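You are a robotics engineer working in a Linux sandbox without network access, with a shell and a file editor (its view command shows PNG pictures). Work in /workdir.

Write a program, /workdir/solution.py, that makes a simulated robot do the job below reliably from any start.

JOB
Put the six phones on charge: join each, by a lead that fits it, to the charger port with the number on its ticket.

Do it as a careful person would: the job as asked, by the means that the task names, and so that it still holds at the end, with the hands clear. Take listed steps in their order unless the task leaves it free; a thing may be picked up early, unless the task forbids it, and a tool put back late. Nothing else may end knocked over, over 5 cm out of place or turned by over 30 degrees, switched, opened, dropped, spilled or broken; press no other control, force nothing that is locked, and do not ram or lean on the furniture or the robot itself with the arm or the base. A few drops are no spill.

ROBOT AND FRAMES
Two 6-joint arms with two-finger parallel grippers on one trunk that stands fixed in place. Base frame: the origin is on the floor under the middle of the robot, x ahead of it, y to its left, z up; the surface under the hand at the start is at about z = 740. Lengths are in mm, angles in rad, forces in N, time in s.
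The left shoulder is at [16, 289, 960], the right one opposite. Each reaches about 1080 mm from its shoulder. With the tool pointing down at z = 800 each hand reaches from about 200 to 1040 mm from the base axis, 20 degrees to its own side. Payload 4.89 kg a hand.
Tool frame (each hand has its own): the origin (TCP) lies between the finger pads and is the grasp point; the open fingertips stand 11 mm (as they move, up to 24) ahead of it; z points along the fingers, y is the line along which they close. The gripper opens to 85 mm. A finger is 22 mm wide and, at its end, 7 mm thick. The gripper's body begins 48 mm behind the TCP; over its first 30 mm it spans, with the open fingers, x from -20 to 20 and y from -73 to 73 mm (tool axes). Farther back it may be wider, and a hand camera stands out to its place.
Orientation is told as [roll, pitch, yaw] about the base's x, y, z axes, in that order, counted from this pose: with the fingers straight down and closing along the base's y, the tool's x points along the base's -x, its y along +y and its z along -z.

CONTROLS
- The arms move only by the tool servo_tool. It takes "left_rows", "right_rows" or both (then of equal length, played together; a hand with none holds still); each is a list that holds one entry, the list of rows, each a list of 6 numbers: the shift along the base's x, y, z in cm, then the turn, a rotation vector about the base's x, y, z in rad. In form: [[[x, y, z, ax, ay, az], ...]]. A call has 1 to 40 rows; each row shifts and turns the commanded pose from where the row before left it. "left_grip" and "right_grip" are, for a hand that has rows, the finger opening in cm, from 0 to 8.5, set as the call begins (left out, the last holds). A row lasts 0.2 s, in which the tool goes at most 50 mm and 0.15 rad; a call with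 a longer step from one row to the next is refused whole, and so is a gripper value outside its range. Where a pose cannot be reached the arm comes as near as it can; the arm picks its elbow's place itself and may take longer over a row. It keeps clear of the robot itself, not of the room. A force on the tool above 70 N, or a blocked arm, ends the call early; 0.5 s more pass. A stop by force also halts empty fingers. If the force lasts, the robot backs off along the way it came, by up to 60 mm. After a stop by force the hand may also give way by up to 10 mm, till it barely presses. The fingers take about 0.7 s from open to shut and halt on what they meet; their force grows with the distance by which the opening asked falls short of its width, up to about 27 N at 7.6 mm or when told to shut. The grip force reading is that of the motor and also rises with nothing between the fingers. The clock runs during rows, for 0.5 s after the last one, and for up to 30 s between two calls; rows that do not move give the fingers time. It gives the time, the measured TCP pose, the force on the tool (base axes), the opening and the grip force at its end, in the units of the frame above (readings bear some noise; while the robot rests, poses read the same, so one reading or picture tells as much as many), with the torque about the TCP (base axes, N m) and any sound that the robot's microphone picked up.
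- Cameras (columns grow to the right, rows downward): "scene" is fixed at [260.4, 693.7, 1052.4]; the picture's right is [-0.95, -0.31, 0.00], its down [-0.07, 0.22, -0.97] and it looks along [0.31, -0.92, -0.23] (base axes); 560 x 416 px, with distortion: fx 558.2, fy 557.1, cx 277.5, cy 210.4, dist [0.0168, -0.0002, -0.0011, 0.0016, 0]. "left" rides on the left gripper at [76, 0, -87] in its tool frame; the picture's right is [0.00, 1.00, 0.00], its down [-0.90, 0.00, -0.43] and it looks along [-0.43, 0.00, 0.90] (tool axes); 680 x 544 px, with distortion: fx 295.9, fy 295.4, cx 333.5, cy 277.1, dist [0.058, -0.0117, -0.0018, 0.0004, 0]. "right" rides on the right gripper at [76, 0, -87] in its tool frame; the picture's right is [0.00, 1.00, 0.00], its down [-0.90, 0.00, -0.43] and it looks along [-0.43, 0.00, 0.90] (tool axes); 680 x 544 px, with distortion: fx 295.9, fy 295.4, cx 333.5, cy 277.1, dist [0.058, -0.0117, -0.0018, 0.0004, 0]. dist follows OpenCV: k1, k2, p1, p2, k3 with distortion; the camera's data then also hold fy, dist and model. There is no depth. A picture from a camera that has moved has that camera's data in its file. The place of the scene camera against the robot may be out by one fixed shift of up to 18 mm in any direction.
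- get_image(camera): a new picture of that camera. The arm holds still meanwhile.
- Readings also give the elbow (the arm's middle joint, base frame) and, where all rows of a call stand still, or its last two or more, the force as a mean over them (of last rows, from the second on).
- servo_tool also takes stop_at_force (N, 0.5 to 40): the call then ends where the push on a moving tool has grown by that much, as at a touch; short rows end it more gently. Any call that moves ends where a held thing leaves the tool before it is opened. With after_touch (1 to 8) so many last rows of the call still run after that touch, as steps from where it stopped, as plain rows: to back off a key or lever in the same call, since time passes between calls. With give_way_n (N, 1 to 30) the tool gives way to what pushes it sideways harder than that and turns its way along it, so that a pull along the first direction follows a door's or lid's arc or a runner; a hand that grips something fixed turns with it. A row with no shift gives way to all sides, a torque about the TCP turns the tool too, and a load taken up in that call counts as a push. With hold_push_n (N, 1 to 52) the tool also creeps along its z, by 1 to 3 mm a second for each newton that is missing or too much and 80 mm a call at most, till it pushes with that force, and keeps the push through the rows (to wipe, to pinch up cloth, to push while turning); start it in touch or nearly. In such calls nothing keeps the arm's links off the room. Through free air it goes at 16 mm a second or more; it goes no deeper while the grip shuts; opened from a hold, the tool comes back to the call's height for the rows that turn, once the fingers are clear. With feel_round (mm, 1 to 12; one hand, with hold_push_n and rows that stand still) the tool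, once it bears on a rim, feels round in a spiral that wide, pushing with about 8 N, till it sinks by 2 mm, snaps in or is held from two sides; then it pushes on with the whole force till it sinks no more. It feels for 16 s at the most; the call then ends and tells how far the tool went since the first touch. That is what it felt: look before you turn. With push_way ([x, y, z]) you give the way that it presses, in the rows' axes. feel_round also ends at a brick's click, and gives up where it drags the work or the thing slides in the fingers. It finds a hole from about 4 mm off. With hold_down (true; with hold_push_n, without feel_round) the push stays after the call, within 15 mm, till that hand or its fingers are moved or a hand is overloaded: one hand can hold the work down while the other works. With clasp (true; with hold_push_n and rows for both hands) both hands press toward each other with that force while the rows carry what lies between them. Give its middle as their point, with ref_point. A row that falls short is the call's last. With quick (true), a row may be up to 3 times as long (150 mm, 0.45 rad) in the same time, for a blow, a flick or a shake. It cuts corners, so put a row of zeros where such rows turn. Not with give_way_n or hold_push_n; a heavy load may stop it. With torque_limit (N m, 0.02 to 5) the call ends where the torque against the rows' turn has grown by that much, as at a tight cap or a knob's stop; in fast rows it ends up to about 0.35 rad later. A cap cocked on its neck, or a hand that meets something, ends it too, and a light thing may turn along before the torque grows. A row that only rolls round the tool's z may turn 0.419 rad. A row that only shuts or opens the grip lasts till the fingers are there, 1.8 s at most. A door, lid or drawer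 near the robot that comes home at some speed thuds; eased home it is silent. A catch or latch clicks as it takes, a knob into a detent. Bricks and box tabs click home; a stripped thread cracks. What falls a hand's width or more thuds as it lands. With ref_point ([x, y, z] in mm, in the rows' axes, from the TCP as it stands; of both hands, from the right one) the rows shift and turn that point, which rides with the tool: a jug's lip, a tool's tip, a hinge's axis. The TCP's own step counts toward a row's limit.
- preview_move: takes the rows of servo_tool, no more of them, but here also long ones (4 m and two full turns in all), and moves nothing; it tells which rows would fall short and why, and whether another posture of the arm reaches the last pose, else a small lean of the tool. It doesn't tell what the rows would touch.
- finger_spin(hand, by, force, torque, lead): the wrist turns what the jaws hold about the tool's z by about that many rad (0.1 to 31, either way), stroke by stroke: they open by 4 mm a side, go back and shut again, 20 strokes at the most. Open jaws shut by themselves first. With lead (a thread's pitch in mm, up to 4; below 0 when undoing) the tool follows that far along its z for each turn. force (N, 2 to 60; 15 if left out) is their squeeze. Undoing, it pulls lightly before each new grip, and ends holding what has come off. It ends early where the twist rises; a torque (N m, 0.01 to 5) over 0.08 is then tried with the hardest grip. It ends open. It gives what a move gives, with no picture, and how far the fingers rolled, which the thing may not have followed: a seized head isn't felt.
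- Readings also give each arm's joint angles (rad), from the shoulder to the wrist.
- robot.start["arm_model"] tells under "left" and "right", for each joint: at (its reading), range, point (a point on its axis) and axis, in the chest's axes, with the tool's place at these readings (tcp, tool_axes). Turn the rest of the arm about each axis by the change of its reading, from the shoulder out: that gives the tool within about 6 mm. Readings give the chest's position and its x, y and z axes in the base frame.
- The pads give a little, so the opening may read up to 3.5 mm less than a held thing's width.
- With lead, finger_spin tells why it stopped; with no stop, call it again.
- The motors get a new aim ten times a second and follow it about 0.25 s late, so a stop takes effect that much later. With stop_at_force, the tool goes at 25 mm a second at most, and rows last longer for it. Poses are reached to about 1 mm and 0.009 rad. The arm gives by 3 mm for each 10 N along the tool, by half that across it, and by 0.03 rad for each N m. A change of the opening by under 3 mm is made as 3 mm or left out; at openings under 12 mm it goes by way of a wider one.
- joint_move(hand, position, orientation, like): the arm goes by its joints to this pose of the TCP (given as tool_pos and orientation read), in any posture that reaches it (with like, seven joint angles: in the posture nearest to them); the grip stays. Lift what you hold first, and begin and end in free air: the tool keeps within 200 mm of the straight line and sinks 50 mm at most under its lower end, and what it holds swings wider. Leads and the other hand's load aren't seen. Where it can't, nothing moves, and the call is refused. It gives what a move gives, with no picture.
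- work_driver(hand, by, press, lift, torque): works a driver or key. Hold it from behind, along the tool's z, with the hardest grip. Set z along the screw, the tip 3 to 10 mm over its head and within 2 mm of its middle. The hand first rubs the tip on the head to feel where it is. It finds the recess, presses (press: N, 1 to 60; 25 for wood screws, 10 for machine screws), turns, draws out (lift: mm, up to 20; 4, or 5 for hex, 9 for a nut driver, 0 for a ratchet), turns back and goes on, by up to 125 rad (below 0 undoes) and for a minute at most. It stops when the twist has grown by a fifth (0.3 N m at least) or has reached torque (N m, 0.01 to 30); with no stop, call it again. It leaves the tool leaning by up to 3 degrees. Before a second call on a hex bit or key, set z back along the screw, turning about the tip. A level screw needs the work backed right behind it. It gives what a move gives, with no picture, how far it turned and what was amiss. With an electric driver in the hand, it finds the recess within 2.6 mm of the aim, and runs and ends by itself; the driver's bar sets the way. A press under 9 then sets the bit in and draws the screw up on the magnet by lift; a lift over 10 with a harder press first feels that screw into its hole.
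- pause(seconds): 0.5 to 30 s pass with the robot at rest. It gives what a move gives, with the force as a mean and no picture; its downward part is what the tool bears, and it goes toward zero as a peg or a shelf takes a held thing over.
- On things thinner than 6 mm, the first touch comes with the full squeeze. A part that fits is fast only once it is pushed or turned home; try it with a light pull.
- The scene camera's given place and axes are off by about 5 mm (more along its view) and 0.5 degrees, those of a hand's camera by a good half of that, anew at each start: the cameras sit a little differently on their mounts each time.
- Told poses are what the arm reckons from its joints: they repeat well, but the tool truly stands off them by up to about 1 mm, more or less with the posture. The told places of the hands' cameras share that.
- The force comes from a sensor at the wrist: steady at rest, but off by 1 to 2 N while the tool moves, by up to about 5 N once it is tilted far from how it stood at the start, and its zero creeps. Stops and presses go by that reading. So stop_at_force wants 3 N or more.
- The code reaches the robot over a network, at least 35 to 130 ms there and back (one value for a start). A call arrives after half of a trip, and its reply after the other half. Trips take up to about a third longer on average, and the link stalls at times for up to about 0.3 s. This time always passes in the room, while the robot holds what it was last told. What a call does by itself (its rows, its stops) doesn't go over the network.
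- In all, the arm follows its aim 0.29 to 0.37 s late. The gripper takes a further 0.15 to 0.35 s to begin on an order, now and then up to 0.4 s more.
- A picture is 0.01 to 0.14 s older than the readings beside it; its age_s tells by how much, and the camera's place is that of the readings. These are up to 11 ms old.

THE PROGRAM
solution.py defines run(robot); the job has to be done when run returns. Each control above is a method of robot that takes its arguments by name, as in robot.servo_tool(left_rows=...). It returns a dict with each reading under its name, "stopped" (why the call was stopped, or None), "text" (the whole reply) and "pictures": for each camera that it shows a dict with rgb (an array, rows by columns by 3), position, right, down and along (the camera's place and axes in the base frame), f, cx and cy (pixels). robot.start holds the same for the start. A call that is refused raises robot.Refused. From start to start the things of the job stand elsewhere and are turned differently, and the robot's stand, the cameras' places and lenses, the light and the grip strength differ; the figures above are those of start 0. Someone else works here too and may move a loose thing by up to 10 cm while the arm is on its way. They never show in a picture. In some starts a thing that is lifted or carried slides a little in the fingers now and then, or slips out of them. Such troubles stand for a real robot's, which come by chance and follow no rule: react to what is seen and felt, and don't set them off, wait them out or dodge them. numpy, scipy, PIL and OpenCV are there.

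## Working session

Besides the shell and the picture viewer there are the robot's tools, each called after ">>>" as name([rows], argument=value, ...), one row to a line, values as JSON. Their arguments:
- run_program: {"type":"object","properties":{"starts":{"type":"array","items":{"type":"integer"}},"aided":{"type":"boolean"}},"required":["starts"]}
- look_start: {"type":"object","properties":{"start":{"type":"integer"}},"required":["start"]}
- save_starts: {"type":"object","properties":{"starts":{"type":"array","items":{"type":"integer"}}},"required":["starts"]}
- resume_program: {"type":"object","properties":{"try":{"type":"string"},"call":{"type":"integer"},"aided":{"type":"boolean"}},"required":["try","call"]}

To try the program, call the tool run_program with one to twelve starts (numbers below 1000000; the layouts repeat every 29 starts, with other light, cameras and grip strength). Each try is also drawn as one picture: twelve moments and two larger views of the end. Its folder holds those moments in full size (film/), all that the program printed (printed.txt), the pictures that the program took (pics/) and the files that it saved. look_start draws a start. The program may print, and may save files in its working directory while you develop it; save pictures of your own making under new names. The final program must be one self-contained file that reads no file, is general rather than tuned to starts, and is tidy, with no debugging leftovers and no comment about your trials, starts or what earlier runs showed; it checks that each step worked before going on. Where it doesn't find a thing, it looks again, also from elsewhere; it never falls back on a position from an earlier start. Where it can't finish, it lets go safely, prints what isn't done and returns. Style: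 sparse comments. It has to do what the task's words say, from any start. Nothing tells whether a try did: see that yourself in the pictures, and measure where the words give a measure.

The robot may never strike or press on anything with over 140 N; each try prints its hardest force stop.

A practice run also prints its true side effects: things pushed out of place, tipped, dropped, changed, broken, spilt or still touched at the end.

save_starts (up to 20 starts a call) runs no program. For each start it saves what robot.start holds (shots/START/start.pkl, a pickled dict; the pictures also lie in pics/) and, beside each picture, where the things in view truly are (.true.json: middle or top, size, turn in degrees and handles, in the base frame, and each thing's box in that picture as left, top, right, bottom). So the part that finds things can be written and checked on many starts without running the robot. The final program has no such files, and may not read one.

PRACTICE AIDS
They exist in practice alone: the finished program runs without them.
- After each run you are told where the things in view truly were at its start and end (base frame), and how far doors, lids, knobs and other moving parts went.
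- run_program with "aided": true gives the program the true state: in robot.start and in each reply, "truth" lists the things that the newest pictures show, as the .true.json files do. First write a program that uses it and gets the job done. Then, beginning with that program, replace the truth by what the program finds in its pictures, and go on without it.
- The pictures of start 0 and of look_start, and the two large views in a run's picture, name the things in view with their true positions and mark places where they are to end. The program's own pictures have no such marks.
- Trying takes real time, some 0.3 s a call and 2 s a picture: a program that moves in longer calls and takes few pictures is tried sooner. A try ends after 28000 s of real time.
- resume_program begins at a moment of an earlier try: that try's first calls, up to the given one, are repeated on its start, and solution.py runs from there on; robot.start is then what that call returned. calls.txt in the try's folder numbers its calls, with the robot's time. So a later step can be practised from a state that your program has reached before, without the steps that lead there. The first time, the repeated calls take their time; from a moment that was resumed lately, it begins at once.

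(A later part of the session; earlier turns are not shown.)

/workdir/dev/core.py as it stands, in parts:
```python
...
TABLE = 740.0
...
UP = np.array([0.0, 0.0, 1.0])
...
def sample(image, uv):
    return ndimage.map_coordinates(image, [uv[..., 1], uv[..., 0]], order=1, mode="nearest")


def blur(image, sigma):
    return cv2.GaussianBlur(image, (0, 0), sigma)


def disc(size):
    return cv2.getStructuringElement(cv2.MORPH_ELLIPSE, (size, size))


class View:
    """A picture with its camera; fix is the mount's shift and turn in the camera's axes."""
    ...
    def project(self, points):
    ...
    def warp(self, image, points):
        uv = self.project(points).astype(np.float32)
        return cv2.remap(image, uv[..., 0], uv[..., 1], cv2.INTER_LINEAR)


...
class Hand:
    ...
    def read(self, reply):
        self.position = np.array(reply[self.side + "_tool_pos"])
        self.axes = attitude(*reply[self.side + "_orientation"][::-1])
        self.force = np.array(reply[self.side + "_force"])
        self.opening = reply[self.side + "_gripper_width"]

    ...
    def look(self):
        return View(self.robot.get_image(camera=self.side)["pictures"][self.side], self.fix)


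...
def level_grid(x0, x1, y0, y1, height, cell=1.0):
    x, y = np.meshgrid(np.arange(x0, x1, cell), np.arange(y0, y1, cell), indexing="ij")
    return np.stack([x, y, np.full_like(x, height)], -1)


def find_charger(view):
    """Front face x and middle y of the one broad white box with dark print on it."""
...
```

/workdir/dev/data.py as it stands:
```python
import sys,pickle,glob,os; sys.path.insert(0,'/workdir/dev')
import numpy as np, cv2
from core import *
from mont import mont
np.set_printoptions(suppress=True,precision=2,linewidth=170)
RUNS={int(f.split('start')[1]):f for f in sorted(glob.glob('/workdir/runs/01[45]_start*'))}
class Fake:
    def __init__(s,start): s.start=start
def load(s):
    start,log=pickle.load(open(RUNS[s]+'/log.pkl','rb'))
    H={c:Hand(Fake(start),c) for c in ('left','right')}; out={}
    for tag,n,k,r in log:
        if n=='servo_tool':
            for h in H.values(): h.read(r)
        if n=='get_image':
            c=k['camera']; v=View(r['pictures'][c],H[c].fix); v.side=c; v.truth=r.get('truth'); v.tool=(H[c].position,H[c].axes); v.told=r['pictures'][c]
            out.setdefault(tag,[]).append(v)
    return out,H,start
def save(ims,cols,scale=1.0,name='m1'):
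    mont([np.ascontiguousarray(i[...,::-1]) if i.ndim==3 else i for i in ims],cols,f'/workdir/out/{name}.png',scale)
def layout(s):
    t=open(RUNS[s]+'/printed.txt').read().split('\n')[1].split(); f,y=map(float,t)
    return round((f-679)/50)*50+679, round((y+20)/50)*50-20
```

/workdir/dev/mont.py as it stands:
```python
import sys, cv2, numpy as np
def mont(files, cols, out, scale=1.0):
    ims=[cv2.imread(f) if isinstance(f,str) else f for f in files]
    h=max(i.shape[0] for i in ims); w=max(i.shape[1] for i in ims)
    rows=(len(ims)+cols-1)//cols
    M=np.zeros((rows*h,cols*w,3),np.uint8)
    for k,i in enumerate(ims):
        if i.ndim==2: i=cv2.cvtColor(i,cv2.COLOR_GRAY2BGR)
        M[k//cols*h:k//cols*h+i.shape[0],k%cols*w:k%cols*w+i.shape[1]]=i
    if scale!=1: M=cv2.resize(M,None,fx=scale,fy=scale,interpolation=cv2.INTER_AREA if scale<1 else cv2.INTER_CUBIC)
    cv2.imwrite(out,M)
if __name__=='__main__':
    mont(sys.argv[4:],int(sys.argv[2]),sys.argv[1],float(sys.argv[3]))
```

View /workdir/out/m1.png

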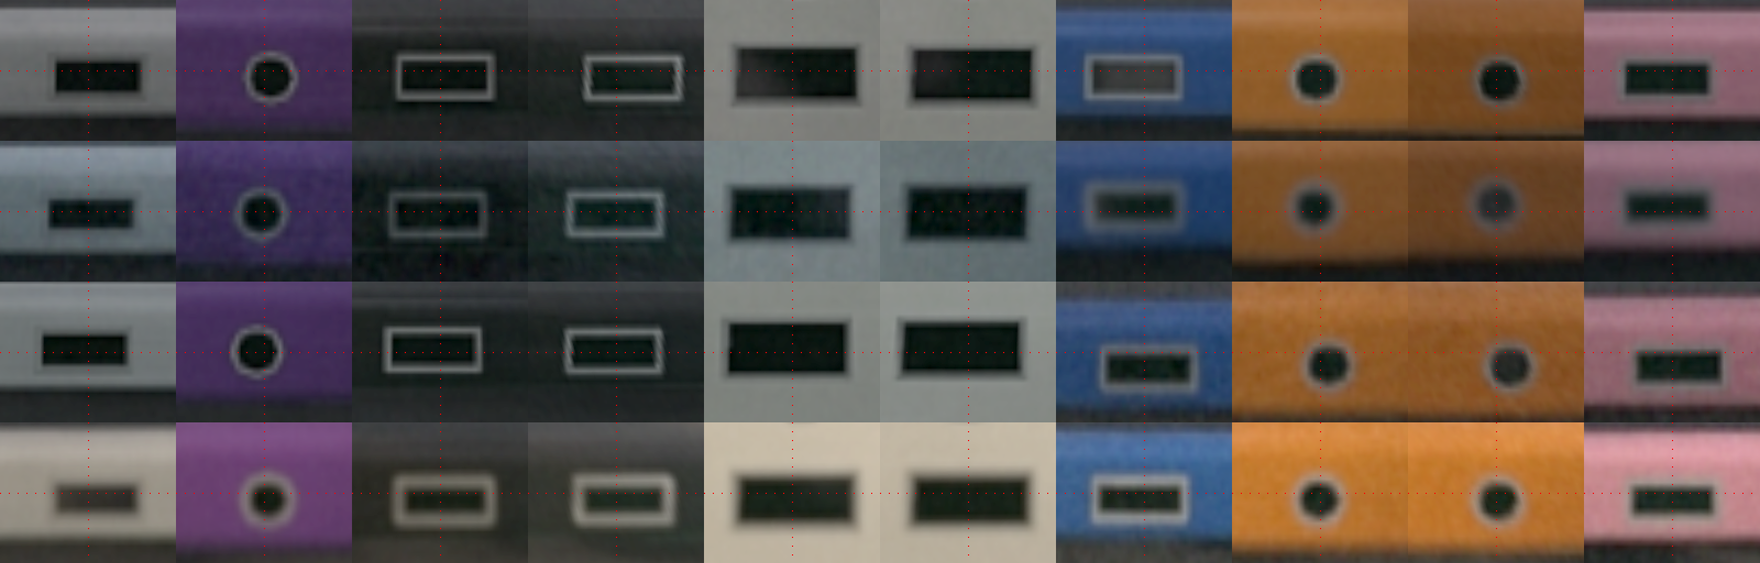

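```bash
cd /workdir; cat > dev/fixture.py <<'E'
from core import *

HOLES = {"wide": (13.6, 5.7), "flat": (9.7, 3.6), "round": (4.7, 4.7)}


def find_digits(view, face, y0, y1, height):
    """Bold dark digits on a pale ground, left to right, as (y, picture of the digit)."""
    grid = level_grid(face - 2, face + 150, y0, y1, height, 0.5)
    low = blur(view.warp(view.rgb, grid).min(2).astype(np.float32), 0.8)
    ground = cv2.morphologyEx(low, cv2.MORPH_CLOSE, disc(17))
    ink = (1 - low / (ground + 1)) * (ground > 0.55 * np.percentile(ground, 98))
    labels, _ = ndimage.label(cv2.morphologyEx((ink > 0.45).astype(np.uint8), cv2.MORPH_OPEN, disc(3)))
    digits = []
    for label, (rows, cols) in enumerate(ndimage.find_objects(labels), 1):
        tall, wide = rows.stop - rows.start, cols.stop - cols.start
        own = labels == label
        rim = ndimage.binary_dilation(own, iterations=4) & ~ndimage.binary_dilation(own, iterations=2)
        if 28 < tall < 64 and 0.2 < wide / tall < 0.9 and (low[rim] > 0.7 * np.median(ground[own])).mean() > 0.8:
            middle = (cols.start + cols.stop - 1) / 2, (rows.start + rows.stop - 1) / 2
            patch = cv2.getRectSubPix(blur(own.astype(np.float32), 1.0), (tall, tall), middle)
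            patch = cv2.resize(patch, (24, 24), interpolation=cv2.INTER_AREA).ravel()
            patch -= patch.mean()
            digits.append((y0 + middle[0] / 2, patch / np.linalg.norm(patch)))
    return sorted(digits, key=lambda digit: -digit[0])


def outline(kind, grow):
    half = np.array(HOLES[kind]) / 2
    if kind == "round":
        angles = np.linspace(0, 2 * np.pi, 32, endpoint=False)
        return (half[0] + grow) * np.c_[0 * angles, np.cos(angles), np.sin(angles)]
    long_sides = [[0, y, s * (half[1] + grow)] for s in (1, -1) for y in np.linspace(1 - half[0], half[0] - 1, 10)]
    ends = [[0, s * (half[0] + grow), z] for s in (1, -1) for z in np.linspace(0.8 - half[1], half[1] - 0.8, 6)]
    return np.array(long_sides + ends)


def find_socket(views, guess, kinds):
    """Triangulate the dark hole in its pale rim near guess: its place, kind and contrast."""
    views = sorted(views, key=lambda view: abs(view.origin[1] - guess[1]))[:3]
    views = [view for view in views if abs(view.origin[1] - guess[1]) < 110]
    images = [blur(np.log(view.rgb.mean(2, dtype=np.float32) + 10), 0.4) for view in views]
    across = np.arange(-16, 16.1, 0.4)
    plane = np.stack(np.meshgrid([0], across, across, indexing="ij"), -1)[0] + guess
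    found = []
    for kind in kinds:
        rim, hole = outline(kind, 0.45), outline(kind, -0.45)
        kernel = np.zeros((41, 41), np.float32)
        for ring, weight in ((outline(kind, 0.4), 1), (outline(kind, -0.8), -1)):
            np.add.at(kernel, tuple(np.rint(ring[:, 1:] / 0.4 + 20).astype(int).T), weight)
        peaks = []
        for depth in np.arange(-9, 5, 0.5):
            points = plane + [depth, 0, 0]
            response = cv2.matchTemplate(sum(v.warp(i, points) for v, i in zip(views, images)), kernel, cv2.TM_CCORR)
            row, col = np.unravel_index(response.argmax(), response.shape)
            peaks.append((response.max(), points[row + 20, col + 20]))

        def contrast(p):
            return np.mean([sample(i, v.project(p + rim)) - sample(i, v.project(p + hole))
                            for v, i in zip(views, images)])

        place = climb(contrast, max(peaks, key=lambda peak: peak[0])[1], [0.3] * 3)
        found.append((place, kind, contrast(place)))
    return max(found, key=lambda item: item[2])


def climb(score, start, steps):
    simplex = start + np.r_[np.zeros((1, len(start))), np.diag(steps)]
    options = {"initial_simplex": simplex, "xatol": 0.01, "fatol": 1e-3, "maxfev": 250}
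    return optimize.minimize(lambda p: -score(p), start, method="Nelder-Mead", options=options).x
E
cat > dev/t4.py <<'E'
from data import *
from fixture import *
import time
for s in sorted(RUNS):
    V,H,st=load(s); face,yc=layout(s); f0,y0=find_charger(V['over'][0]); t=time.time()
    l=find_digits(V['top'][0],f0,y0+105,y0+380,778); r=find_digits(V['top'][1],f0,y0-380,y0-105,778); c=find_digits(V['top'][2],f0,y0-105,y0+105,796)
    if len(l)!=3 or len(r)!=3 or len(c)!=6: print(s,'FAIL',len(l),len(r),len(c)); continue
    M=np.array([[a[1]@b[1] for b in c] for a in l+r]); S=np.sort(M,1)
    print(s,M.argmax(1)+1,'min',S[:,-1].min().round(2),'margin',(S[:,-1]-S[:,-2]).min().round(2))
    for side,ph,ports in (('left',l,c[:5]),('right',r,c[1:])):
        vs=[v for v in V['front'] if v.side==side]
        o=[find_socket(vs,np.array([f0,y,772]),['flat','round']) for y,_ in ph]+[find_socket(vs,np.array([f0,y,772]),['wide']) for y,_ in ports]
        P=np.array([a[0] for a in o])-[face,yc,772]; P[:,1]-=[315.5,230,148,75,45,15,-15,-45] if side=='left' else [-148,-230,-315.5,45,15,-15,-45,-75]
        print('  ',''.join(a[1][0] for a in o),'x',P[:,0].round(1),'y',P[:,1].round(1),'z',P[:,2].round(1),round(min(a[2] for a in o),2))
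print(time.time()-t)
E
cd dev; python3 t4.py
```

```text
0 FAIL 2 3 6
1 [2 4 1 3 6 5] min 0.66 margin 0.05
   frfwwwww x [-1.4 -1.3 -1.1 -0.7 -0.9 -1.1 -1.3 -0. ] y [-0.5  0.3  0.3  0.3  0.2  0.2  0.4  0.2] z [-0.1 -0.2 -0.2 -0.4 -0.3 -0.5 -0.3 -1.1] 0.61
   frfwwwww x [-1.2 -1.3 -1.5 -0.7 -1.  -1.  -0.9 -1. ] y [0.3 0.5 1.3 0.3 0.3 0.3 0.3 0.3] z [-0.9 -0.9 -0.5 -1.4 -1.3 -1.  -1.2 -1.1] 0.66
2 [2 4 1 3 6 5] min 0.61 margin 0.02
   frfwwwww x [-1.4 -1.  -0.5 -0.7 -0.5 -0.6 -0.4  0.3] y [-0.5  0.3  0.4  0.3  0.3  0.3  0.3  0.1] z [1.4 1.2 1.  1.2 1.3 1.2 1.2 0.7] 0.84
   frfwwwww x [-0.8 -0.6 -0.6 -0.6 -0.7 -0.7 -0.9 -0.7] y [-0.1 -0.3  0.2 -0.3 -0.2 -0.3 -0.2 -0.2] z [-0.4 -0.4 -0.2 -0.5 -0.4 -0.4 -0.3 -0.4] 0.99
3 [2 4 1 3 6 5] min 0.66 margin 0.08
   frfwwwww x [-0.6 -0.6 -0.4 -0.3 -0.2 -0.3 -0.2  0.3] y [0.4 0.7 0.7 0.7 0.8 0.7 0.6 0.4] z [ 0.7  0.5  0.5  0.1  0.6  0.6  0.5 -0. ] 0.5
   frfwwwww x [-0.9 -1.1 -0.7  0.2 -0.4 -0.5 -0.7 -0.7] y [-0.2 -0.3 -0.  -0.1 -0.2 -0.4 -0.3 -0.3] z [-0.4 -0.2 -0.7 -1.  -0.6 -0.6 -0.7 -0.6] 0.51
4 [2 4 1 3 6 5] min 0.97 margin 0.16
   frfwwwww x [-6.3 -1.3 -1.1 -1.4 -1.1 -1.1 -1.2 -0.9] y [-1.1 -0.1 -0.1  0.  -0.2 -0.1  0.  -0.1] z [0.5 0.5 0.4 0.6 0.4 0.5 0.6 0.5] 0.67
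   frfwwwww x [-1.4 -1.2 -1.7 -0.2 -1.1 -1.1 -1.9 -1.9] y [0.5 0.5 1.1 0.3 0.1 0.2 0.1 0.3] z [-0.6 -0.6 -0.2 -1.1 -0.6 -0.6 -0.4 -0.2] 0.45
5 [2 4 1 3 6 5] min 0.99 margin 0.15
   frfwwwww x [-0.7 -0.7 -0.5 -0.4 -0.7 -0.7 -0.4 -0.3] y [0.6 0.9 0.8 0.7 0.7 0.8 0.8 0.7] z [0.6 0.6 0.6 0.7 0.8 0.8 0.8 0.6] 1.2
   frfwwwww x [-0.7 -0.9 -1.  -0.2 -1.1 -0.9 -1.  -1.1] y [-0.6 -0.9 -0.5 -0.7 -0.8 -0.7 -0.6 -0.6] z [-1.1 -1.1 -1.  -1.5 -1.  -1.2 -1.1 -0.9] 0.78
6 FAIL 2 3 6
7 FAIL 2 3 6
8 [2 4 1 3 6 5] min 0.63 margin 0.06
   frfwwwww x [-0.3 -0.5 -0.6 -0.7 -0.7 -0.8 -0.7 -1. ] y [-0.7 -0.3 -0.4 -0.4 -0.6 -0.6 -0.6 -0.5] z [0.6 0.5 0.6 0.7 0.6 0.7 0.6 0.8] 0.7
   frfwwwww x [-1.1 -0.8 -0.1 -0.7 -1.3 -0.9 -0.8 -1. ] y [1.  0.9 1.2 1.1 1.  1.  1.  1. ] z [1.1 1.  0.8 0.9 1.2 1.2 1.1 1.2] 0.72
9 FAIL 2 3 6
10 [2 4 1 3 6 5] min 0.65 margin 0.05
   frfwwwww x [-0.9 -1.3 -0.5 -0.7 -0.7 -0.6 -0.7 -0.3] y [-0.1  0.1  0.1  0.1 -0.   0.1  0.1 -0.2] z [-0.1  0.1 -0.3 -0.5 -0.5 -0.4 -0.3 -0.7] 0.67
   frfwwwww x [-1.5 -2.1 -2.2 -1.4 -1.4 -1.4 -1.5 -1.4] y [-0.1 -0.   0.8 -0.4 -0.1 -0.1 -0.1 -0.1] z [0.3 0.6 0.8 0.2 0.3 0.3 0.3 0.1] 0.69
11 FAIL 2 3 6
12 [2 4 1 3 6 5] min 0.63 margin 0.05
   frfwwwww x [ 0.3 -0.2 -0.2 -0.1 -0.1 -0.5 -0.5 -0.1] y [-1.1 -0.6 -0.6 -0.7 -0.7 -0.8 -0.7 -0.9] z [0.4 0.6 0.4 0.4 0.3 0.5 0.5 0.4] 0.86
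   frfwwwww x [-0.5 -0.4 -0.9 -0.  -0.1 -0.1 -0.3 -0.4] y [0.1 0.3 1.  0.4 0.3 0.1 0.2 0.2] z [ 0.2  0.1  0.4 -0.  -0.1 -0.1 -0.   0. ] 0.75
13 FAIL 2 3 6
22 FAIL 2 3 6
25 [2 4 1 3 6 5] min 0.98 margin 0.15
   frfwwwww x [-11.9  -0.7  -0.1  -0.4  -0.4  -0.8  -0.8  -0.8] y [-1.3 -0.1 -0.1 -0.2 -0.3 -0.1 -0.1 -0.1] z [-0.6 -1.  -1.1 -1.  -0.9 -0.7 -0.5 -0.6] 0.82
   frfwwwww x [-0.8 -0.9 -0.5  0.1  0.2 -0.1 -0.4 -0.2] y [-0.  -0.   0.4  0.6  0.2  0.   0.1 -0. ] z [0.9 1.  0.7 0.2 0.5 0.6 0.7 0.6] 0.6
5.6249940395355225
```

```bash
cd /workdir/dev; python3 - <<'E'
from data import *
from fixture import *
ims=[]
for s in (25,4,0):
    V,H,st=load(s); face,yc=layout(s)
    for v in (V['over'][0],V['top'][0]):
        ims.append(v.warp(v.rgb,level_grid(face-40,face+170,yc+90,yc+380,778,.5))[::-1,::-1])
save(ims,2,1)
for s in (1,2,3):
    V,H,st=load(s); face,yc=layout(s)
    for v in V['front'][2:6]:
        L=blur(np.log(v.rgb.mean(2,dtype=np.float32)+10),.4); o=[]
        for y in (75,45,15,-15,-45,-75):
            if abs(yc+y-v.origin[1])>125: o.append('           '); continue
            g=np.array([face-.7,yc+y,772]); rim,hole=outline('wide',.45),outline('wide',-.45)
            q=climb(lambda q:np.mean(sample(L,v.project(g+np.r_[0,q]+rim))-sample(L,v.project(g+np.r_[0,q]+hole))),np.zeros(2),[.5,.5]); o.append('%5.1f %5.1f'%tuple(q))
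        print(s,v.origin.round(1),' | '.join(o))
E
```

```text
1 [653.5  78.3 843.5]   0.3  -0.2 |   0.1  -0.2 |             |             |             |            
1 [653.6   5.2 843.2]  -0.1  -0.6 |  -0.0  -0.6 |  -0.0  -0.6 |  -0.2  -0.5 |  -0.2  -0.3 |            
1 [653.7 -69.9 843.2]   0.6  -0.5 |   0.4  -0.4 |   0.2  -0.6 |   0.4  -0.6 |   0.4  -0.6 |   0.2  -0.4
1 [ 653.  -130.3  843.1]             |   0.9  -0.9 |   0.6  -0.9 |   0.6  -0.8 |   0.2  -0.7 |   0.1  -0.7
2 [656.6  27.8 844. ]   0.3   1.3 |   0.6   1.3 |             |             |             |            
2 [656.4 -45.5 844.3]   0.2   1.4 |   0.0   1.6 |   0.3   1.7 |   0.5   1.8 |   0.8   2.0 |            
2 [ 655.9 -120.1  843.9]   0.5   1.0 |   0.4   1.1 |   0.3   1.2 |   0.3   1.4 |   0.5   1.4 |   0.5   1.5
2 [ 656.3 -180.1  844. ]             |   0.6   0.9 |   0.3   0.9 |   0.3   1.0 |   0.1   1.2 |   0.2   1.2
3 [703.8  30.2 844.1]   0.8   0.4 |   0.7   0.6 |             |             |             |            
3 [703.7 -42.3 843.9]   0.5   1.0 |   0.7   0.4 |   0.4   0.6 |   0.8   0.7 |   0.8   0.3 |            
3 [ 703.5 -117.5  844.5]   0.8   0.8 |   0.4   0.9 |   1.2   0.8 |   0.7   0.5 |   0.5   0.5 |   0.7   0.6
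3 [ 703.2 -177.7  844.8]             |   1.0   0.9 |   0.8   0.9 |   0.5   1.0 |   1.0   0.9 |   0.8   0.6
```

View /workdir/out/m1.png

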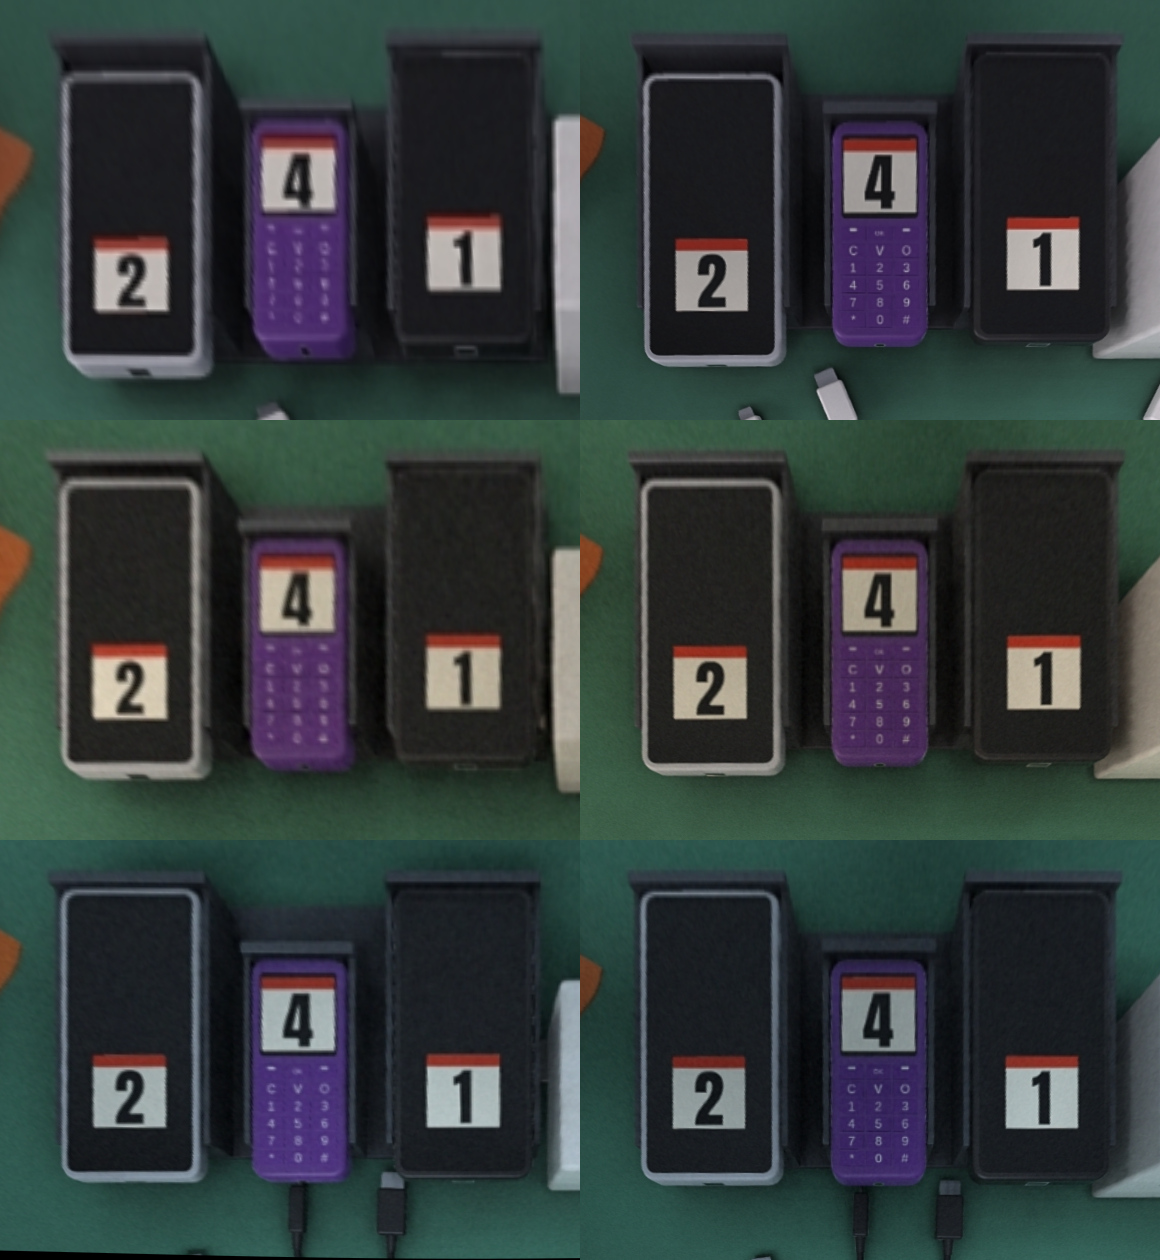

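```bash
cd /workdir/dev; python3 - <<'E'
from data import *
from fixture import *
ims=[]
for s in (25,4):
    V,H,st=load(s); face,yc=layout(s)
    v=View(st['pictures']['left'],H['left'].fix)
    ims.append(v.warp(v.rgb,level_grid(face-40,face+170,yc+90,yc+380,778,.5))[::-1,::-1])
save(ims,2,.7,'m2')
ims=[]
for s in (25,0,9):
    V,H,st=load(s); face,yc=layout(s)
    T=[t for t in st['truth'] if 'plug' in t['name']]
    T=[t for t in T if t['centre'][1]>yc+30]+[t for t in T if not t['centre'][1]>yc+30]
    for t,v in zip(T,V['close']):
        a=np.radians(t['yaw']+90); u=np.array([np.cos(a),np.sin(a),0]); n=np.cross(UP,u); c=np.array(t['centre']); c[2]=744.5
        aa,bb=np.meshgrid(np.arange(35,-45,-.2),np.arange(17,-17,-.2),indexing='ij')
        im=v.warp(v.rgb,c+aa[...,None]*u+bb[...,None]*n); im=(255*(im/255)**.7).astype(np.uint8)
        im[25::25,85]=(255,0,0); im[175,10::25]=(255,0,0); ims.append(im)
save(ims,10,1.05)
E
```

```text
(no output)
```

View /workdir/out/m1.png

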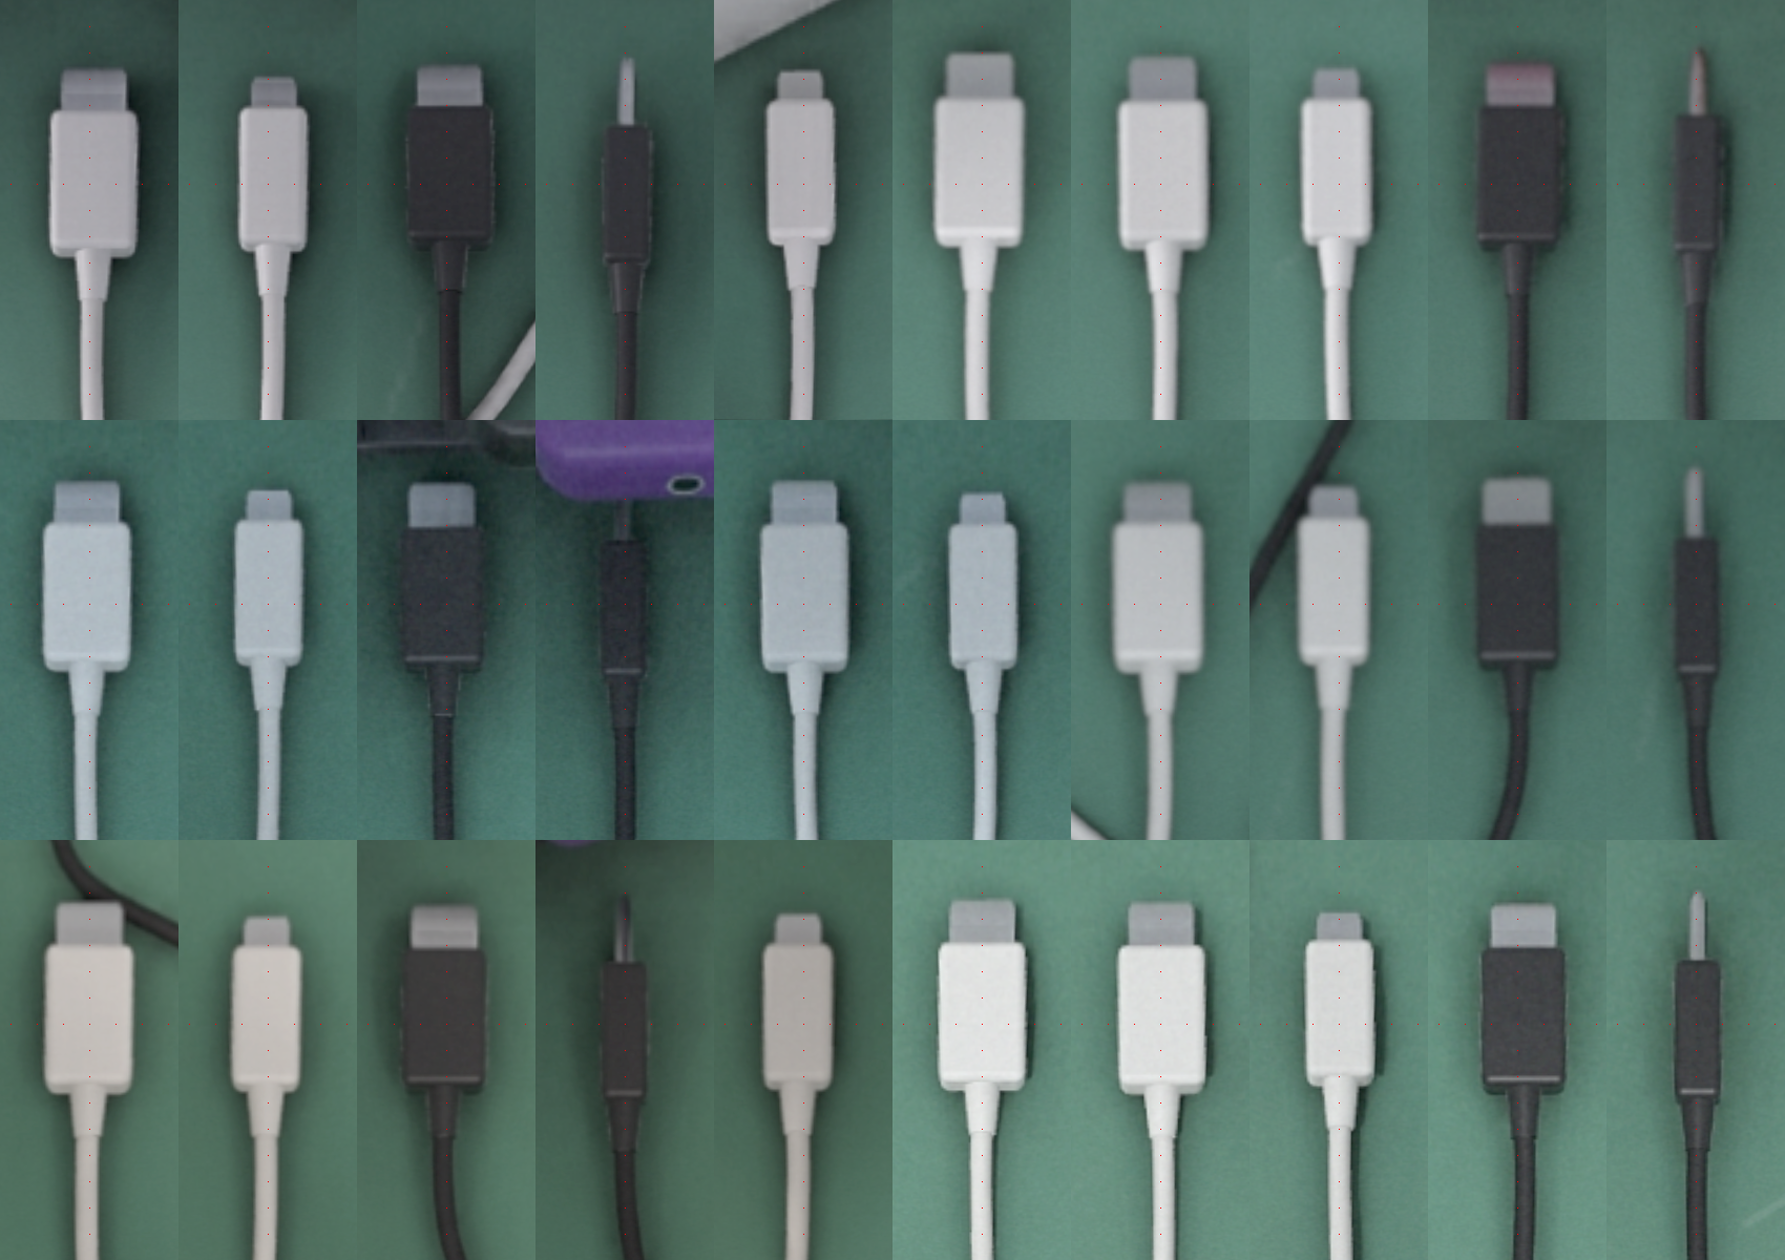

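View /workdir/out/m2.png

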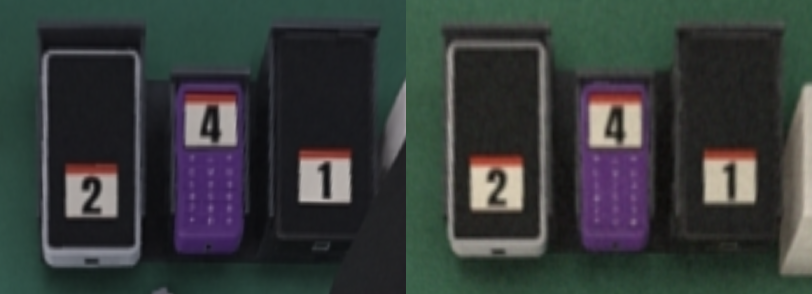

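```bash
cd /workdir/dev; python3 - <<'E'
s=open('fixture.py').read()
old=s[s.index("    low = blur(view.warp"):s.index("    labels, _ = ndimage.label(cv2.morph")]
new='''    rgb = blur(view.warp(view.rgb, grid).astype(np.float32), 0.8)
    low, red = rgb.min(2), rgb[..., 0]
    ground = cv2.morphologyEx(low, cv2.MORPH_CLOSE, disc(17))
    ink = (1 - red / (ground + 1)) * (ground > 0.55 * np.percentile(ground, 98))
'''
s=s.replace(old,new).replace("(low[rim] > 0.7 * np.median(ground[own])).mean() > 0.8","(low[rim] > 0.6 * np.median(ground[own])).mean() > 0.7").replace("np.arange(-9, 5, 0.5)","np.arange(-24, 6, 0.5)")
open('fixture.py','w').write(s)
E
cat > chart.py <<'E'
from fixture import *
from collections import namedtuple

Shape = namedtuple("Shape", "width height nose nose_width")
SHAPES = {"wide": Shape(16, 9, 9, 12.3), "flat": Shape(12, 8, 7, 8.4), "round": Shape(9, 9, 14, 3.4)}
BODY, RELIEF = 25.0, 10.0
AXIS = TABLE + 4.5


def ahead(heading):
    return np.stack([np.cos(heading), np.sin(heading), 0 * heading], -1)


def wrap(angle):
    return (angle + np.pi) % (2 * np.pi) - np.pi


class Chart:
    """A plan of the table from pictures taken at one place: what is white, black or bare mat."""

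    def __init__(self, views, x0, x1, y0, y1, cell):
        self.view, self.corner, self.cell = views[0], np.array([x0, y0]), cell
        self.grid = level_grid(x0, x1, y0, y1, AXIS, cell)
        self.seen = np.zeros(self.grid.shape[:2], bool)
        self.white, self.black = np.zeros((2,) + self.seen.shape, np.float32)
        for view in views:
            uv = view.project(self.grid)
            seen = (uv > 3).all(2) & (uv[..., 0] < view.rgb.shape[1] - 4) & (uv[..., 1] < view.finger_row)
            fresh = seen & ~self.seen
            for own, new in zip((self.white, self.black), self.unmix(view, seen)):
                own[fresh] = new[fresh]
            self.seen |= seen
        self.cover = self.white + self.black

    def unmix(self, view, seen):
        pixels = view.rgb[::3, ::3].reshape(-1, 3).astype(np.float32)
        pale = pixels[pixels.min(1) >= np.percentile(pixels.min(1), 98)].mean(0)
        balance = pale.mean() / pale
        pixels *= balance
        mat = np.median(pixels[pixels[:, 1] > 1.25 * pixels[:, 0] + 5], axis=0)
        tint = mat - mat.mean()
        rgb = view.warp(view.rgb.astype(np.float32) * balance, self.grid)
        light = rgb.mean(2)
        green = rgb @ (tint * mat.mean() / (tint @ tint))
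        bare = ((blur(green, 1) > 0.65 * blur(light, 1) + 2) & seen).astype(np.float32)
        small = [cv2.resize(layer, None, fx=self.cell / 4, fy=self.cell / 4, interpolation=cv2.INTER_AREA)
                 for layer in (light * bare, green * bare, bare)]
        small = [cv2.resize(blur(layer, 2) + 0.02 * blur(layer, 10) + 1e-5 * layer.mean(), bare.shape[::-1])
                 for layer in small]
        mat_light, mat_green = small[0] / small[2], small[1] / small[2]
        green = green / mat_green
        white = np.clip((light / mat_light - np.clip(green, 0, 1) - 0.45) / 0.6, 0, 1) * (light > mat_light)
        black = np.clip((0.7 - green) / 0.45, 0, 1) * (1 - white)
        return white, black

    def at(self, layer, points):
        cells = (np.asarray(points)[..., :2] - self.corner) / self.cell
        return ndimage.map_coordinates(layer, [cells[..., 0], cells[..., 1]], order=1, mode="nearest")

    def slope(self, points):
        """How far on the chart a point at these places shifts for each mm of height."""
        return (points[..., :2] - self.view.origin[:2]) / (self.view.origin[2] - AXIS)
E
python3 - <<'E'
s=open('core.py').read()
s=s.replace('''        return View(self.robot.get_image(camera=self.side)["pictures"][self.side], self.fix)
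''','''        view = View(self.robot.get_image(camera=self.side)["pictures"][self.side], self.fix)
        view.finger_row = view.project(self.position + self.axes @ [11, 0, 27 - self.opening / 6.5])[1] - 4
        return view
''')
open('core.py','w').write(s)
s=open('data.py').read()
s=s.replace("v.told=r","v.finger_row=v.project(H[c].position+H[c].axes@[11,0,14])[1]-4; v.told=r")
open('data.py','w').write(s)
E
python3 t4.py | grep -v "^   "; python3 - <<'E'
from data import *
from chart import *
ims=[]
for s in (0,4,9,10,22,12):
    V,H,st=load(s); face,yc=layout(s)
    for i,sg in ((0,1),(1,-1)):
        c=Chart([V['far'][i],V['near'][i]],face-400,face+40,yc+sg*190-330,yc+sg*190+330,1.0)
        ims.append((np.dstack([c.white,c.cover*.0+c.white+.3*~c.seen,c.black+c.white]).clip(0,1)*255).astype(np.uint8)[::-1,::-1])
save(ims,2,.95)
E
```

```text
0 [2 1 1 3 6 5] min 0.74 margin 0.08
1 [2 4 1 3 6 5] min 0.65 margin 0.05
2 [2 4 1 3 6 5] min 0.58 margin 0.01
3 [2 4 1 3 6 5] min 0.64 margin 0.09
4 [2 4 1 3 6 5] min 0.98 margin 0.14
5 [2 4 1 3 6 5] min 0.98 margin 0.15
6 [3 1 1 3 6 5] min 0.72 margin 0.04
7 [2 1 1 3 6 5] min 0.68 margin 0.06
8 [2 4 1 3 6 5] min 0.62 margin 0.05
9 [2 1 1 3 6 5] min 0.75 margin 0.12
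10 [2 4 1 3 6 5] min 0.65 margin 0.05
11 [2 1 1 3 6 5] min 0.74 margin 0.06
12 [2 4 1 3 6 5] min 0.63 margin 0.05
13 FAIL 2 3 6
22 [2 1 1 3 6 5] min 0.7 margin 0.05
25 [2 4 1 3 6 5] min 0.98 margin 0.15
6.130522012710571
```

View /workdir/out/m1.png

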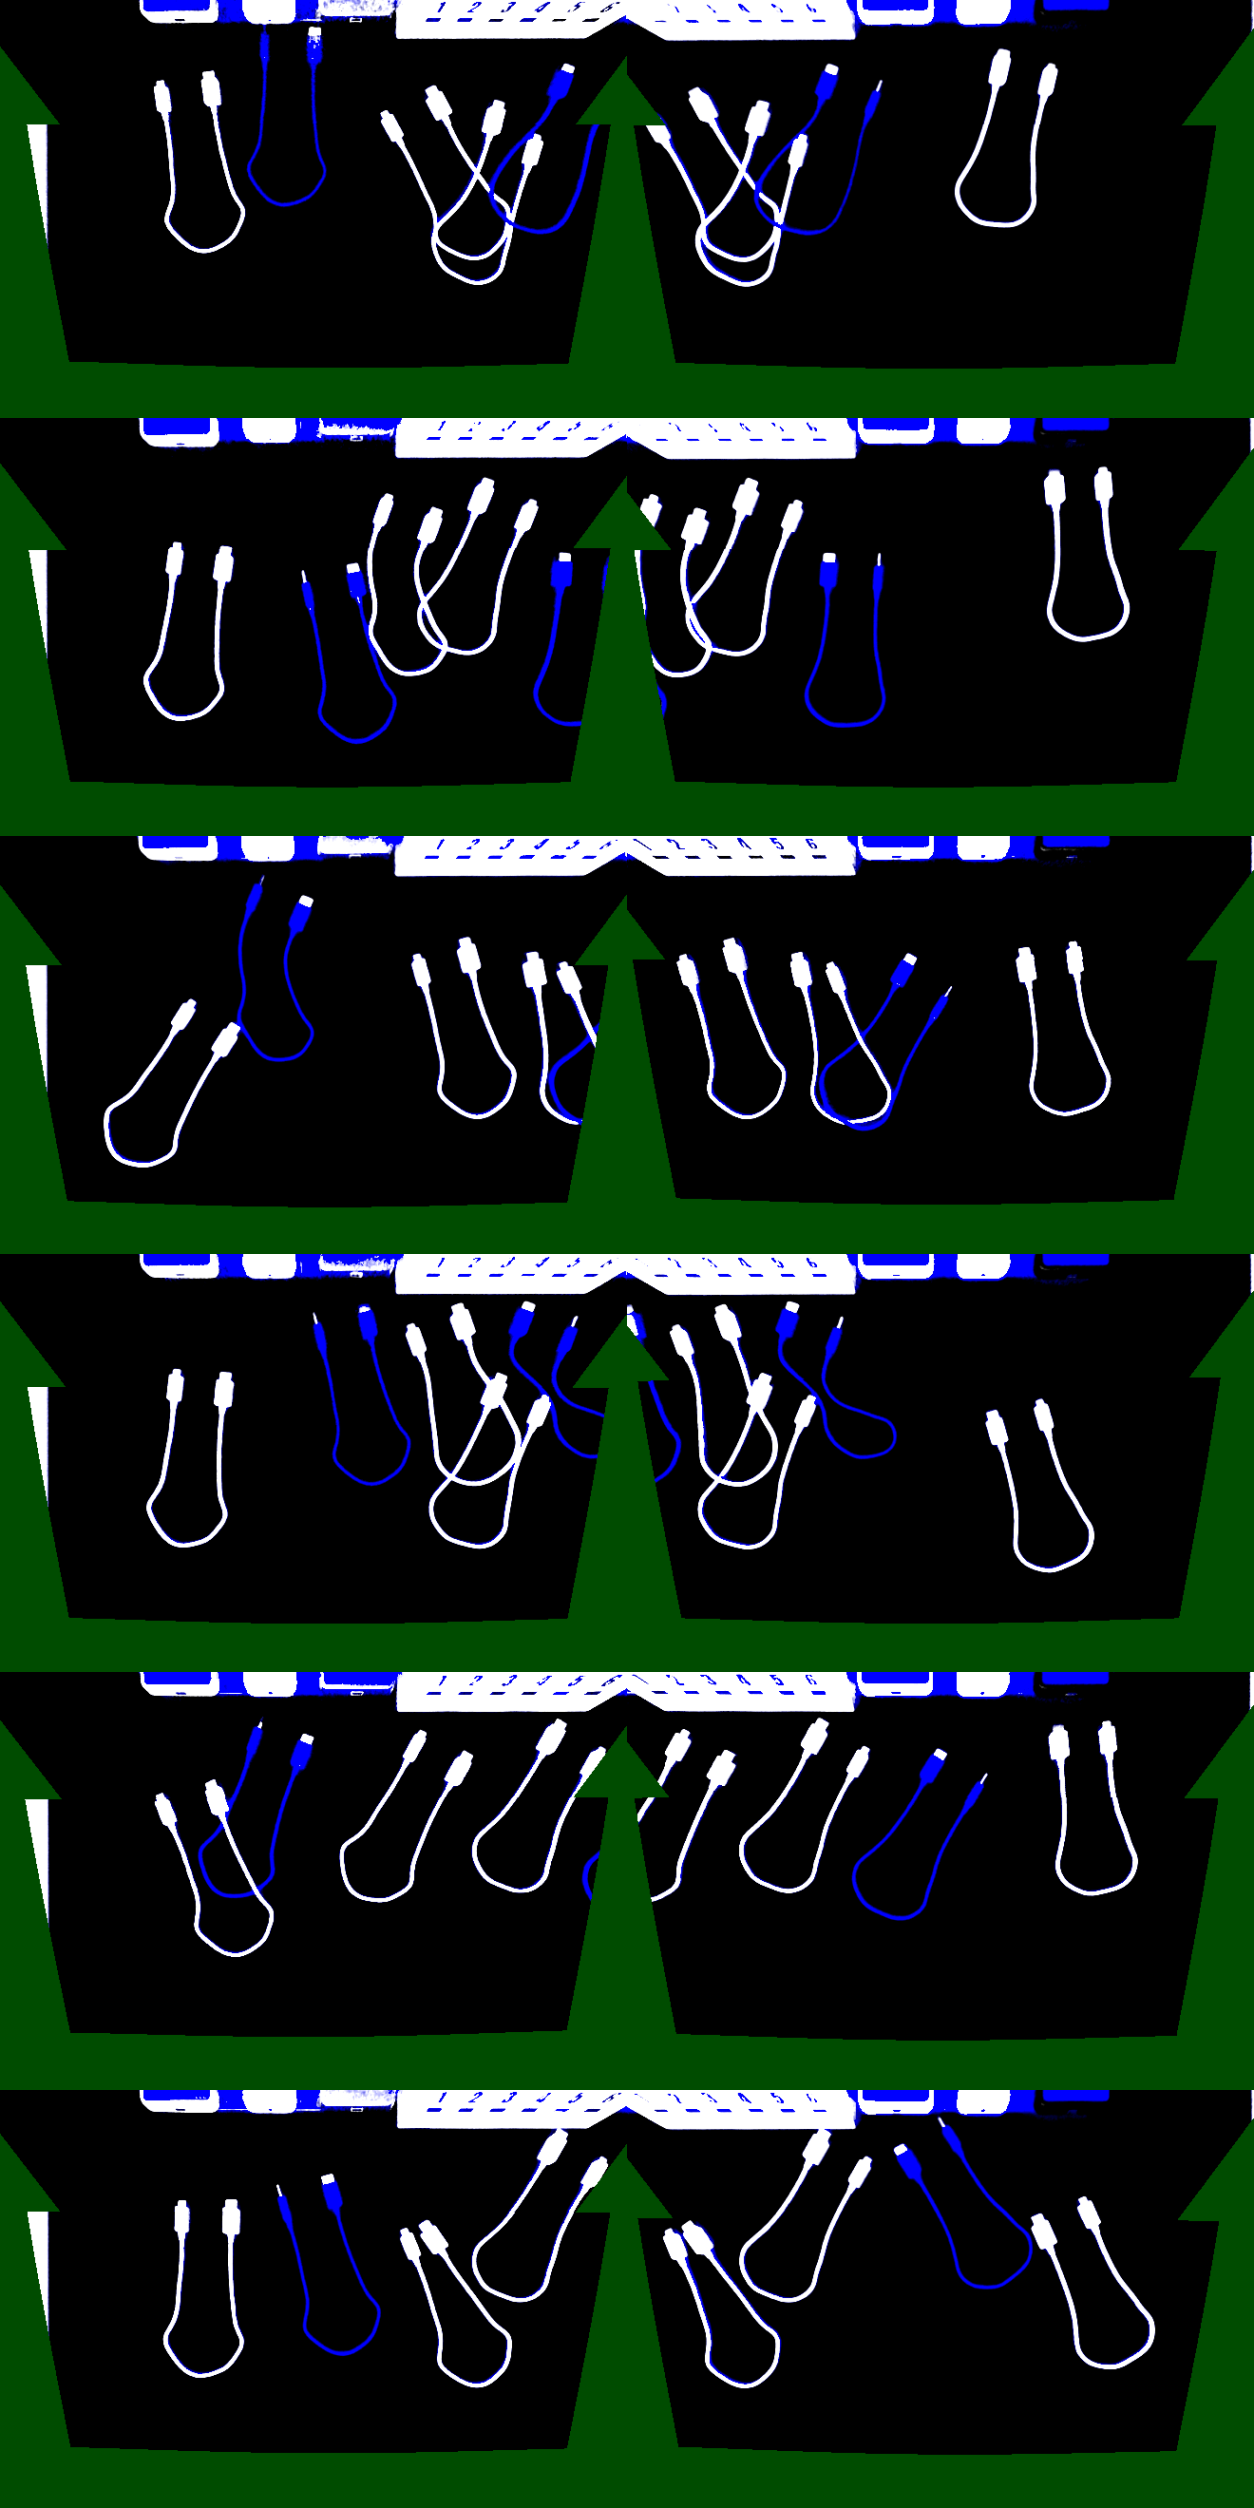

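```bash
cd /workdir/dev; python3 - <<'E'
from data import *
from chart import *
ims=[]
for s in (0,6,13,2):
    V,H,st=load(s); face,yc=layout(s); view=V['top'][0]
    grid = level_grid(face - 2, face + 150, yc+105, yc+380, 778, 0.5)
    rgb = blur(view.warp(view.rgb, grid).astype(np.float32), 0.8)
    low, red = rgb.min(2), rgb[..., 0]
    ground = cv2.morphologyEx(low, cv2.MORPH_CLOSE, disc(17))
    ink = (1 - red / (ground + 1)) * (ground > 0.55 * np.percentile(ground, 98))
    ims+=[rgb.astype(np.uint8)[::-1,::-1],ground.astype(np.uint8)[::-1,::-1],(ink.clip(0,1)*255).astype(np.uint8)[::-1,::-1]]
save(ims,3,.8)
E
```

```text
(no output)
```

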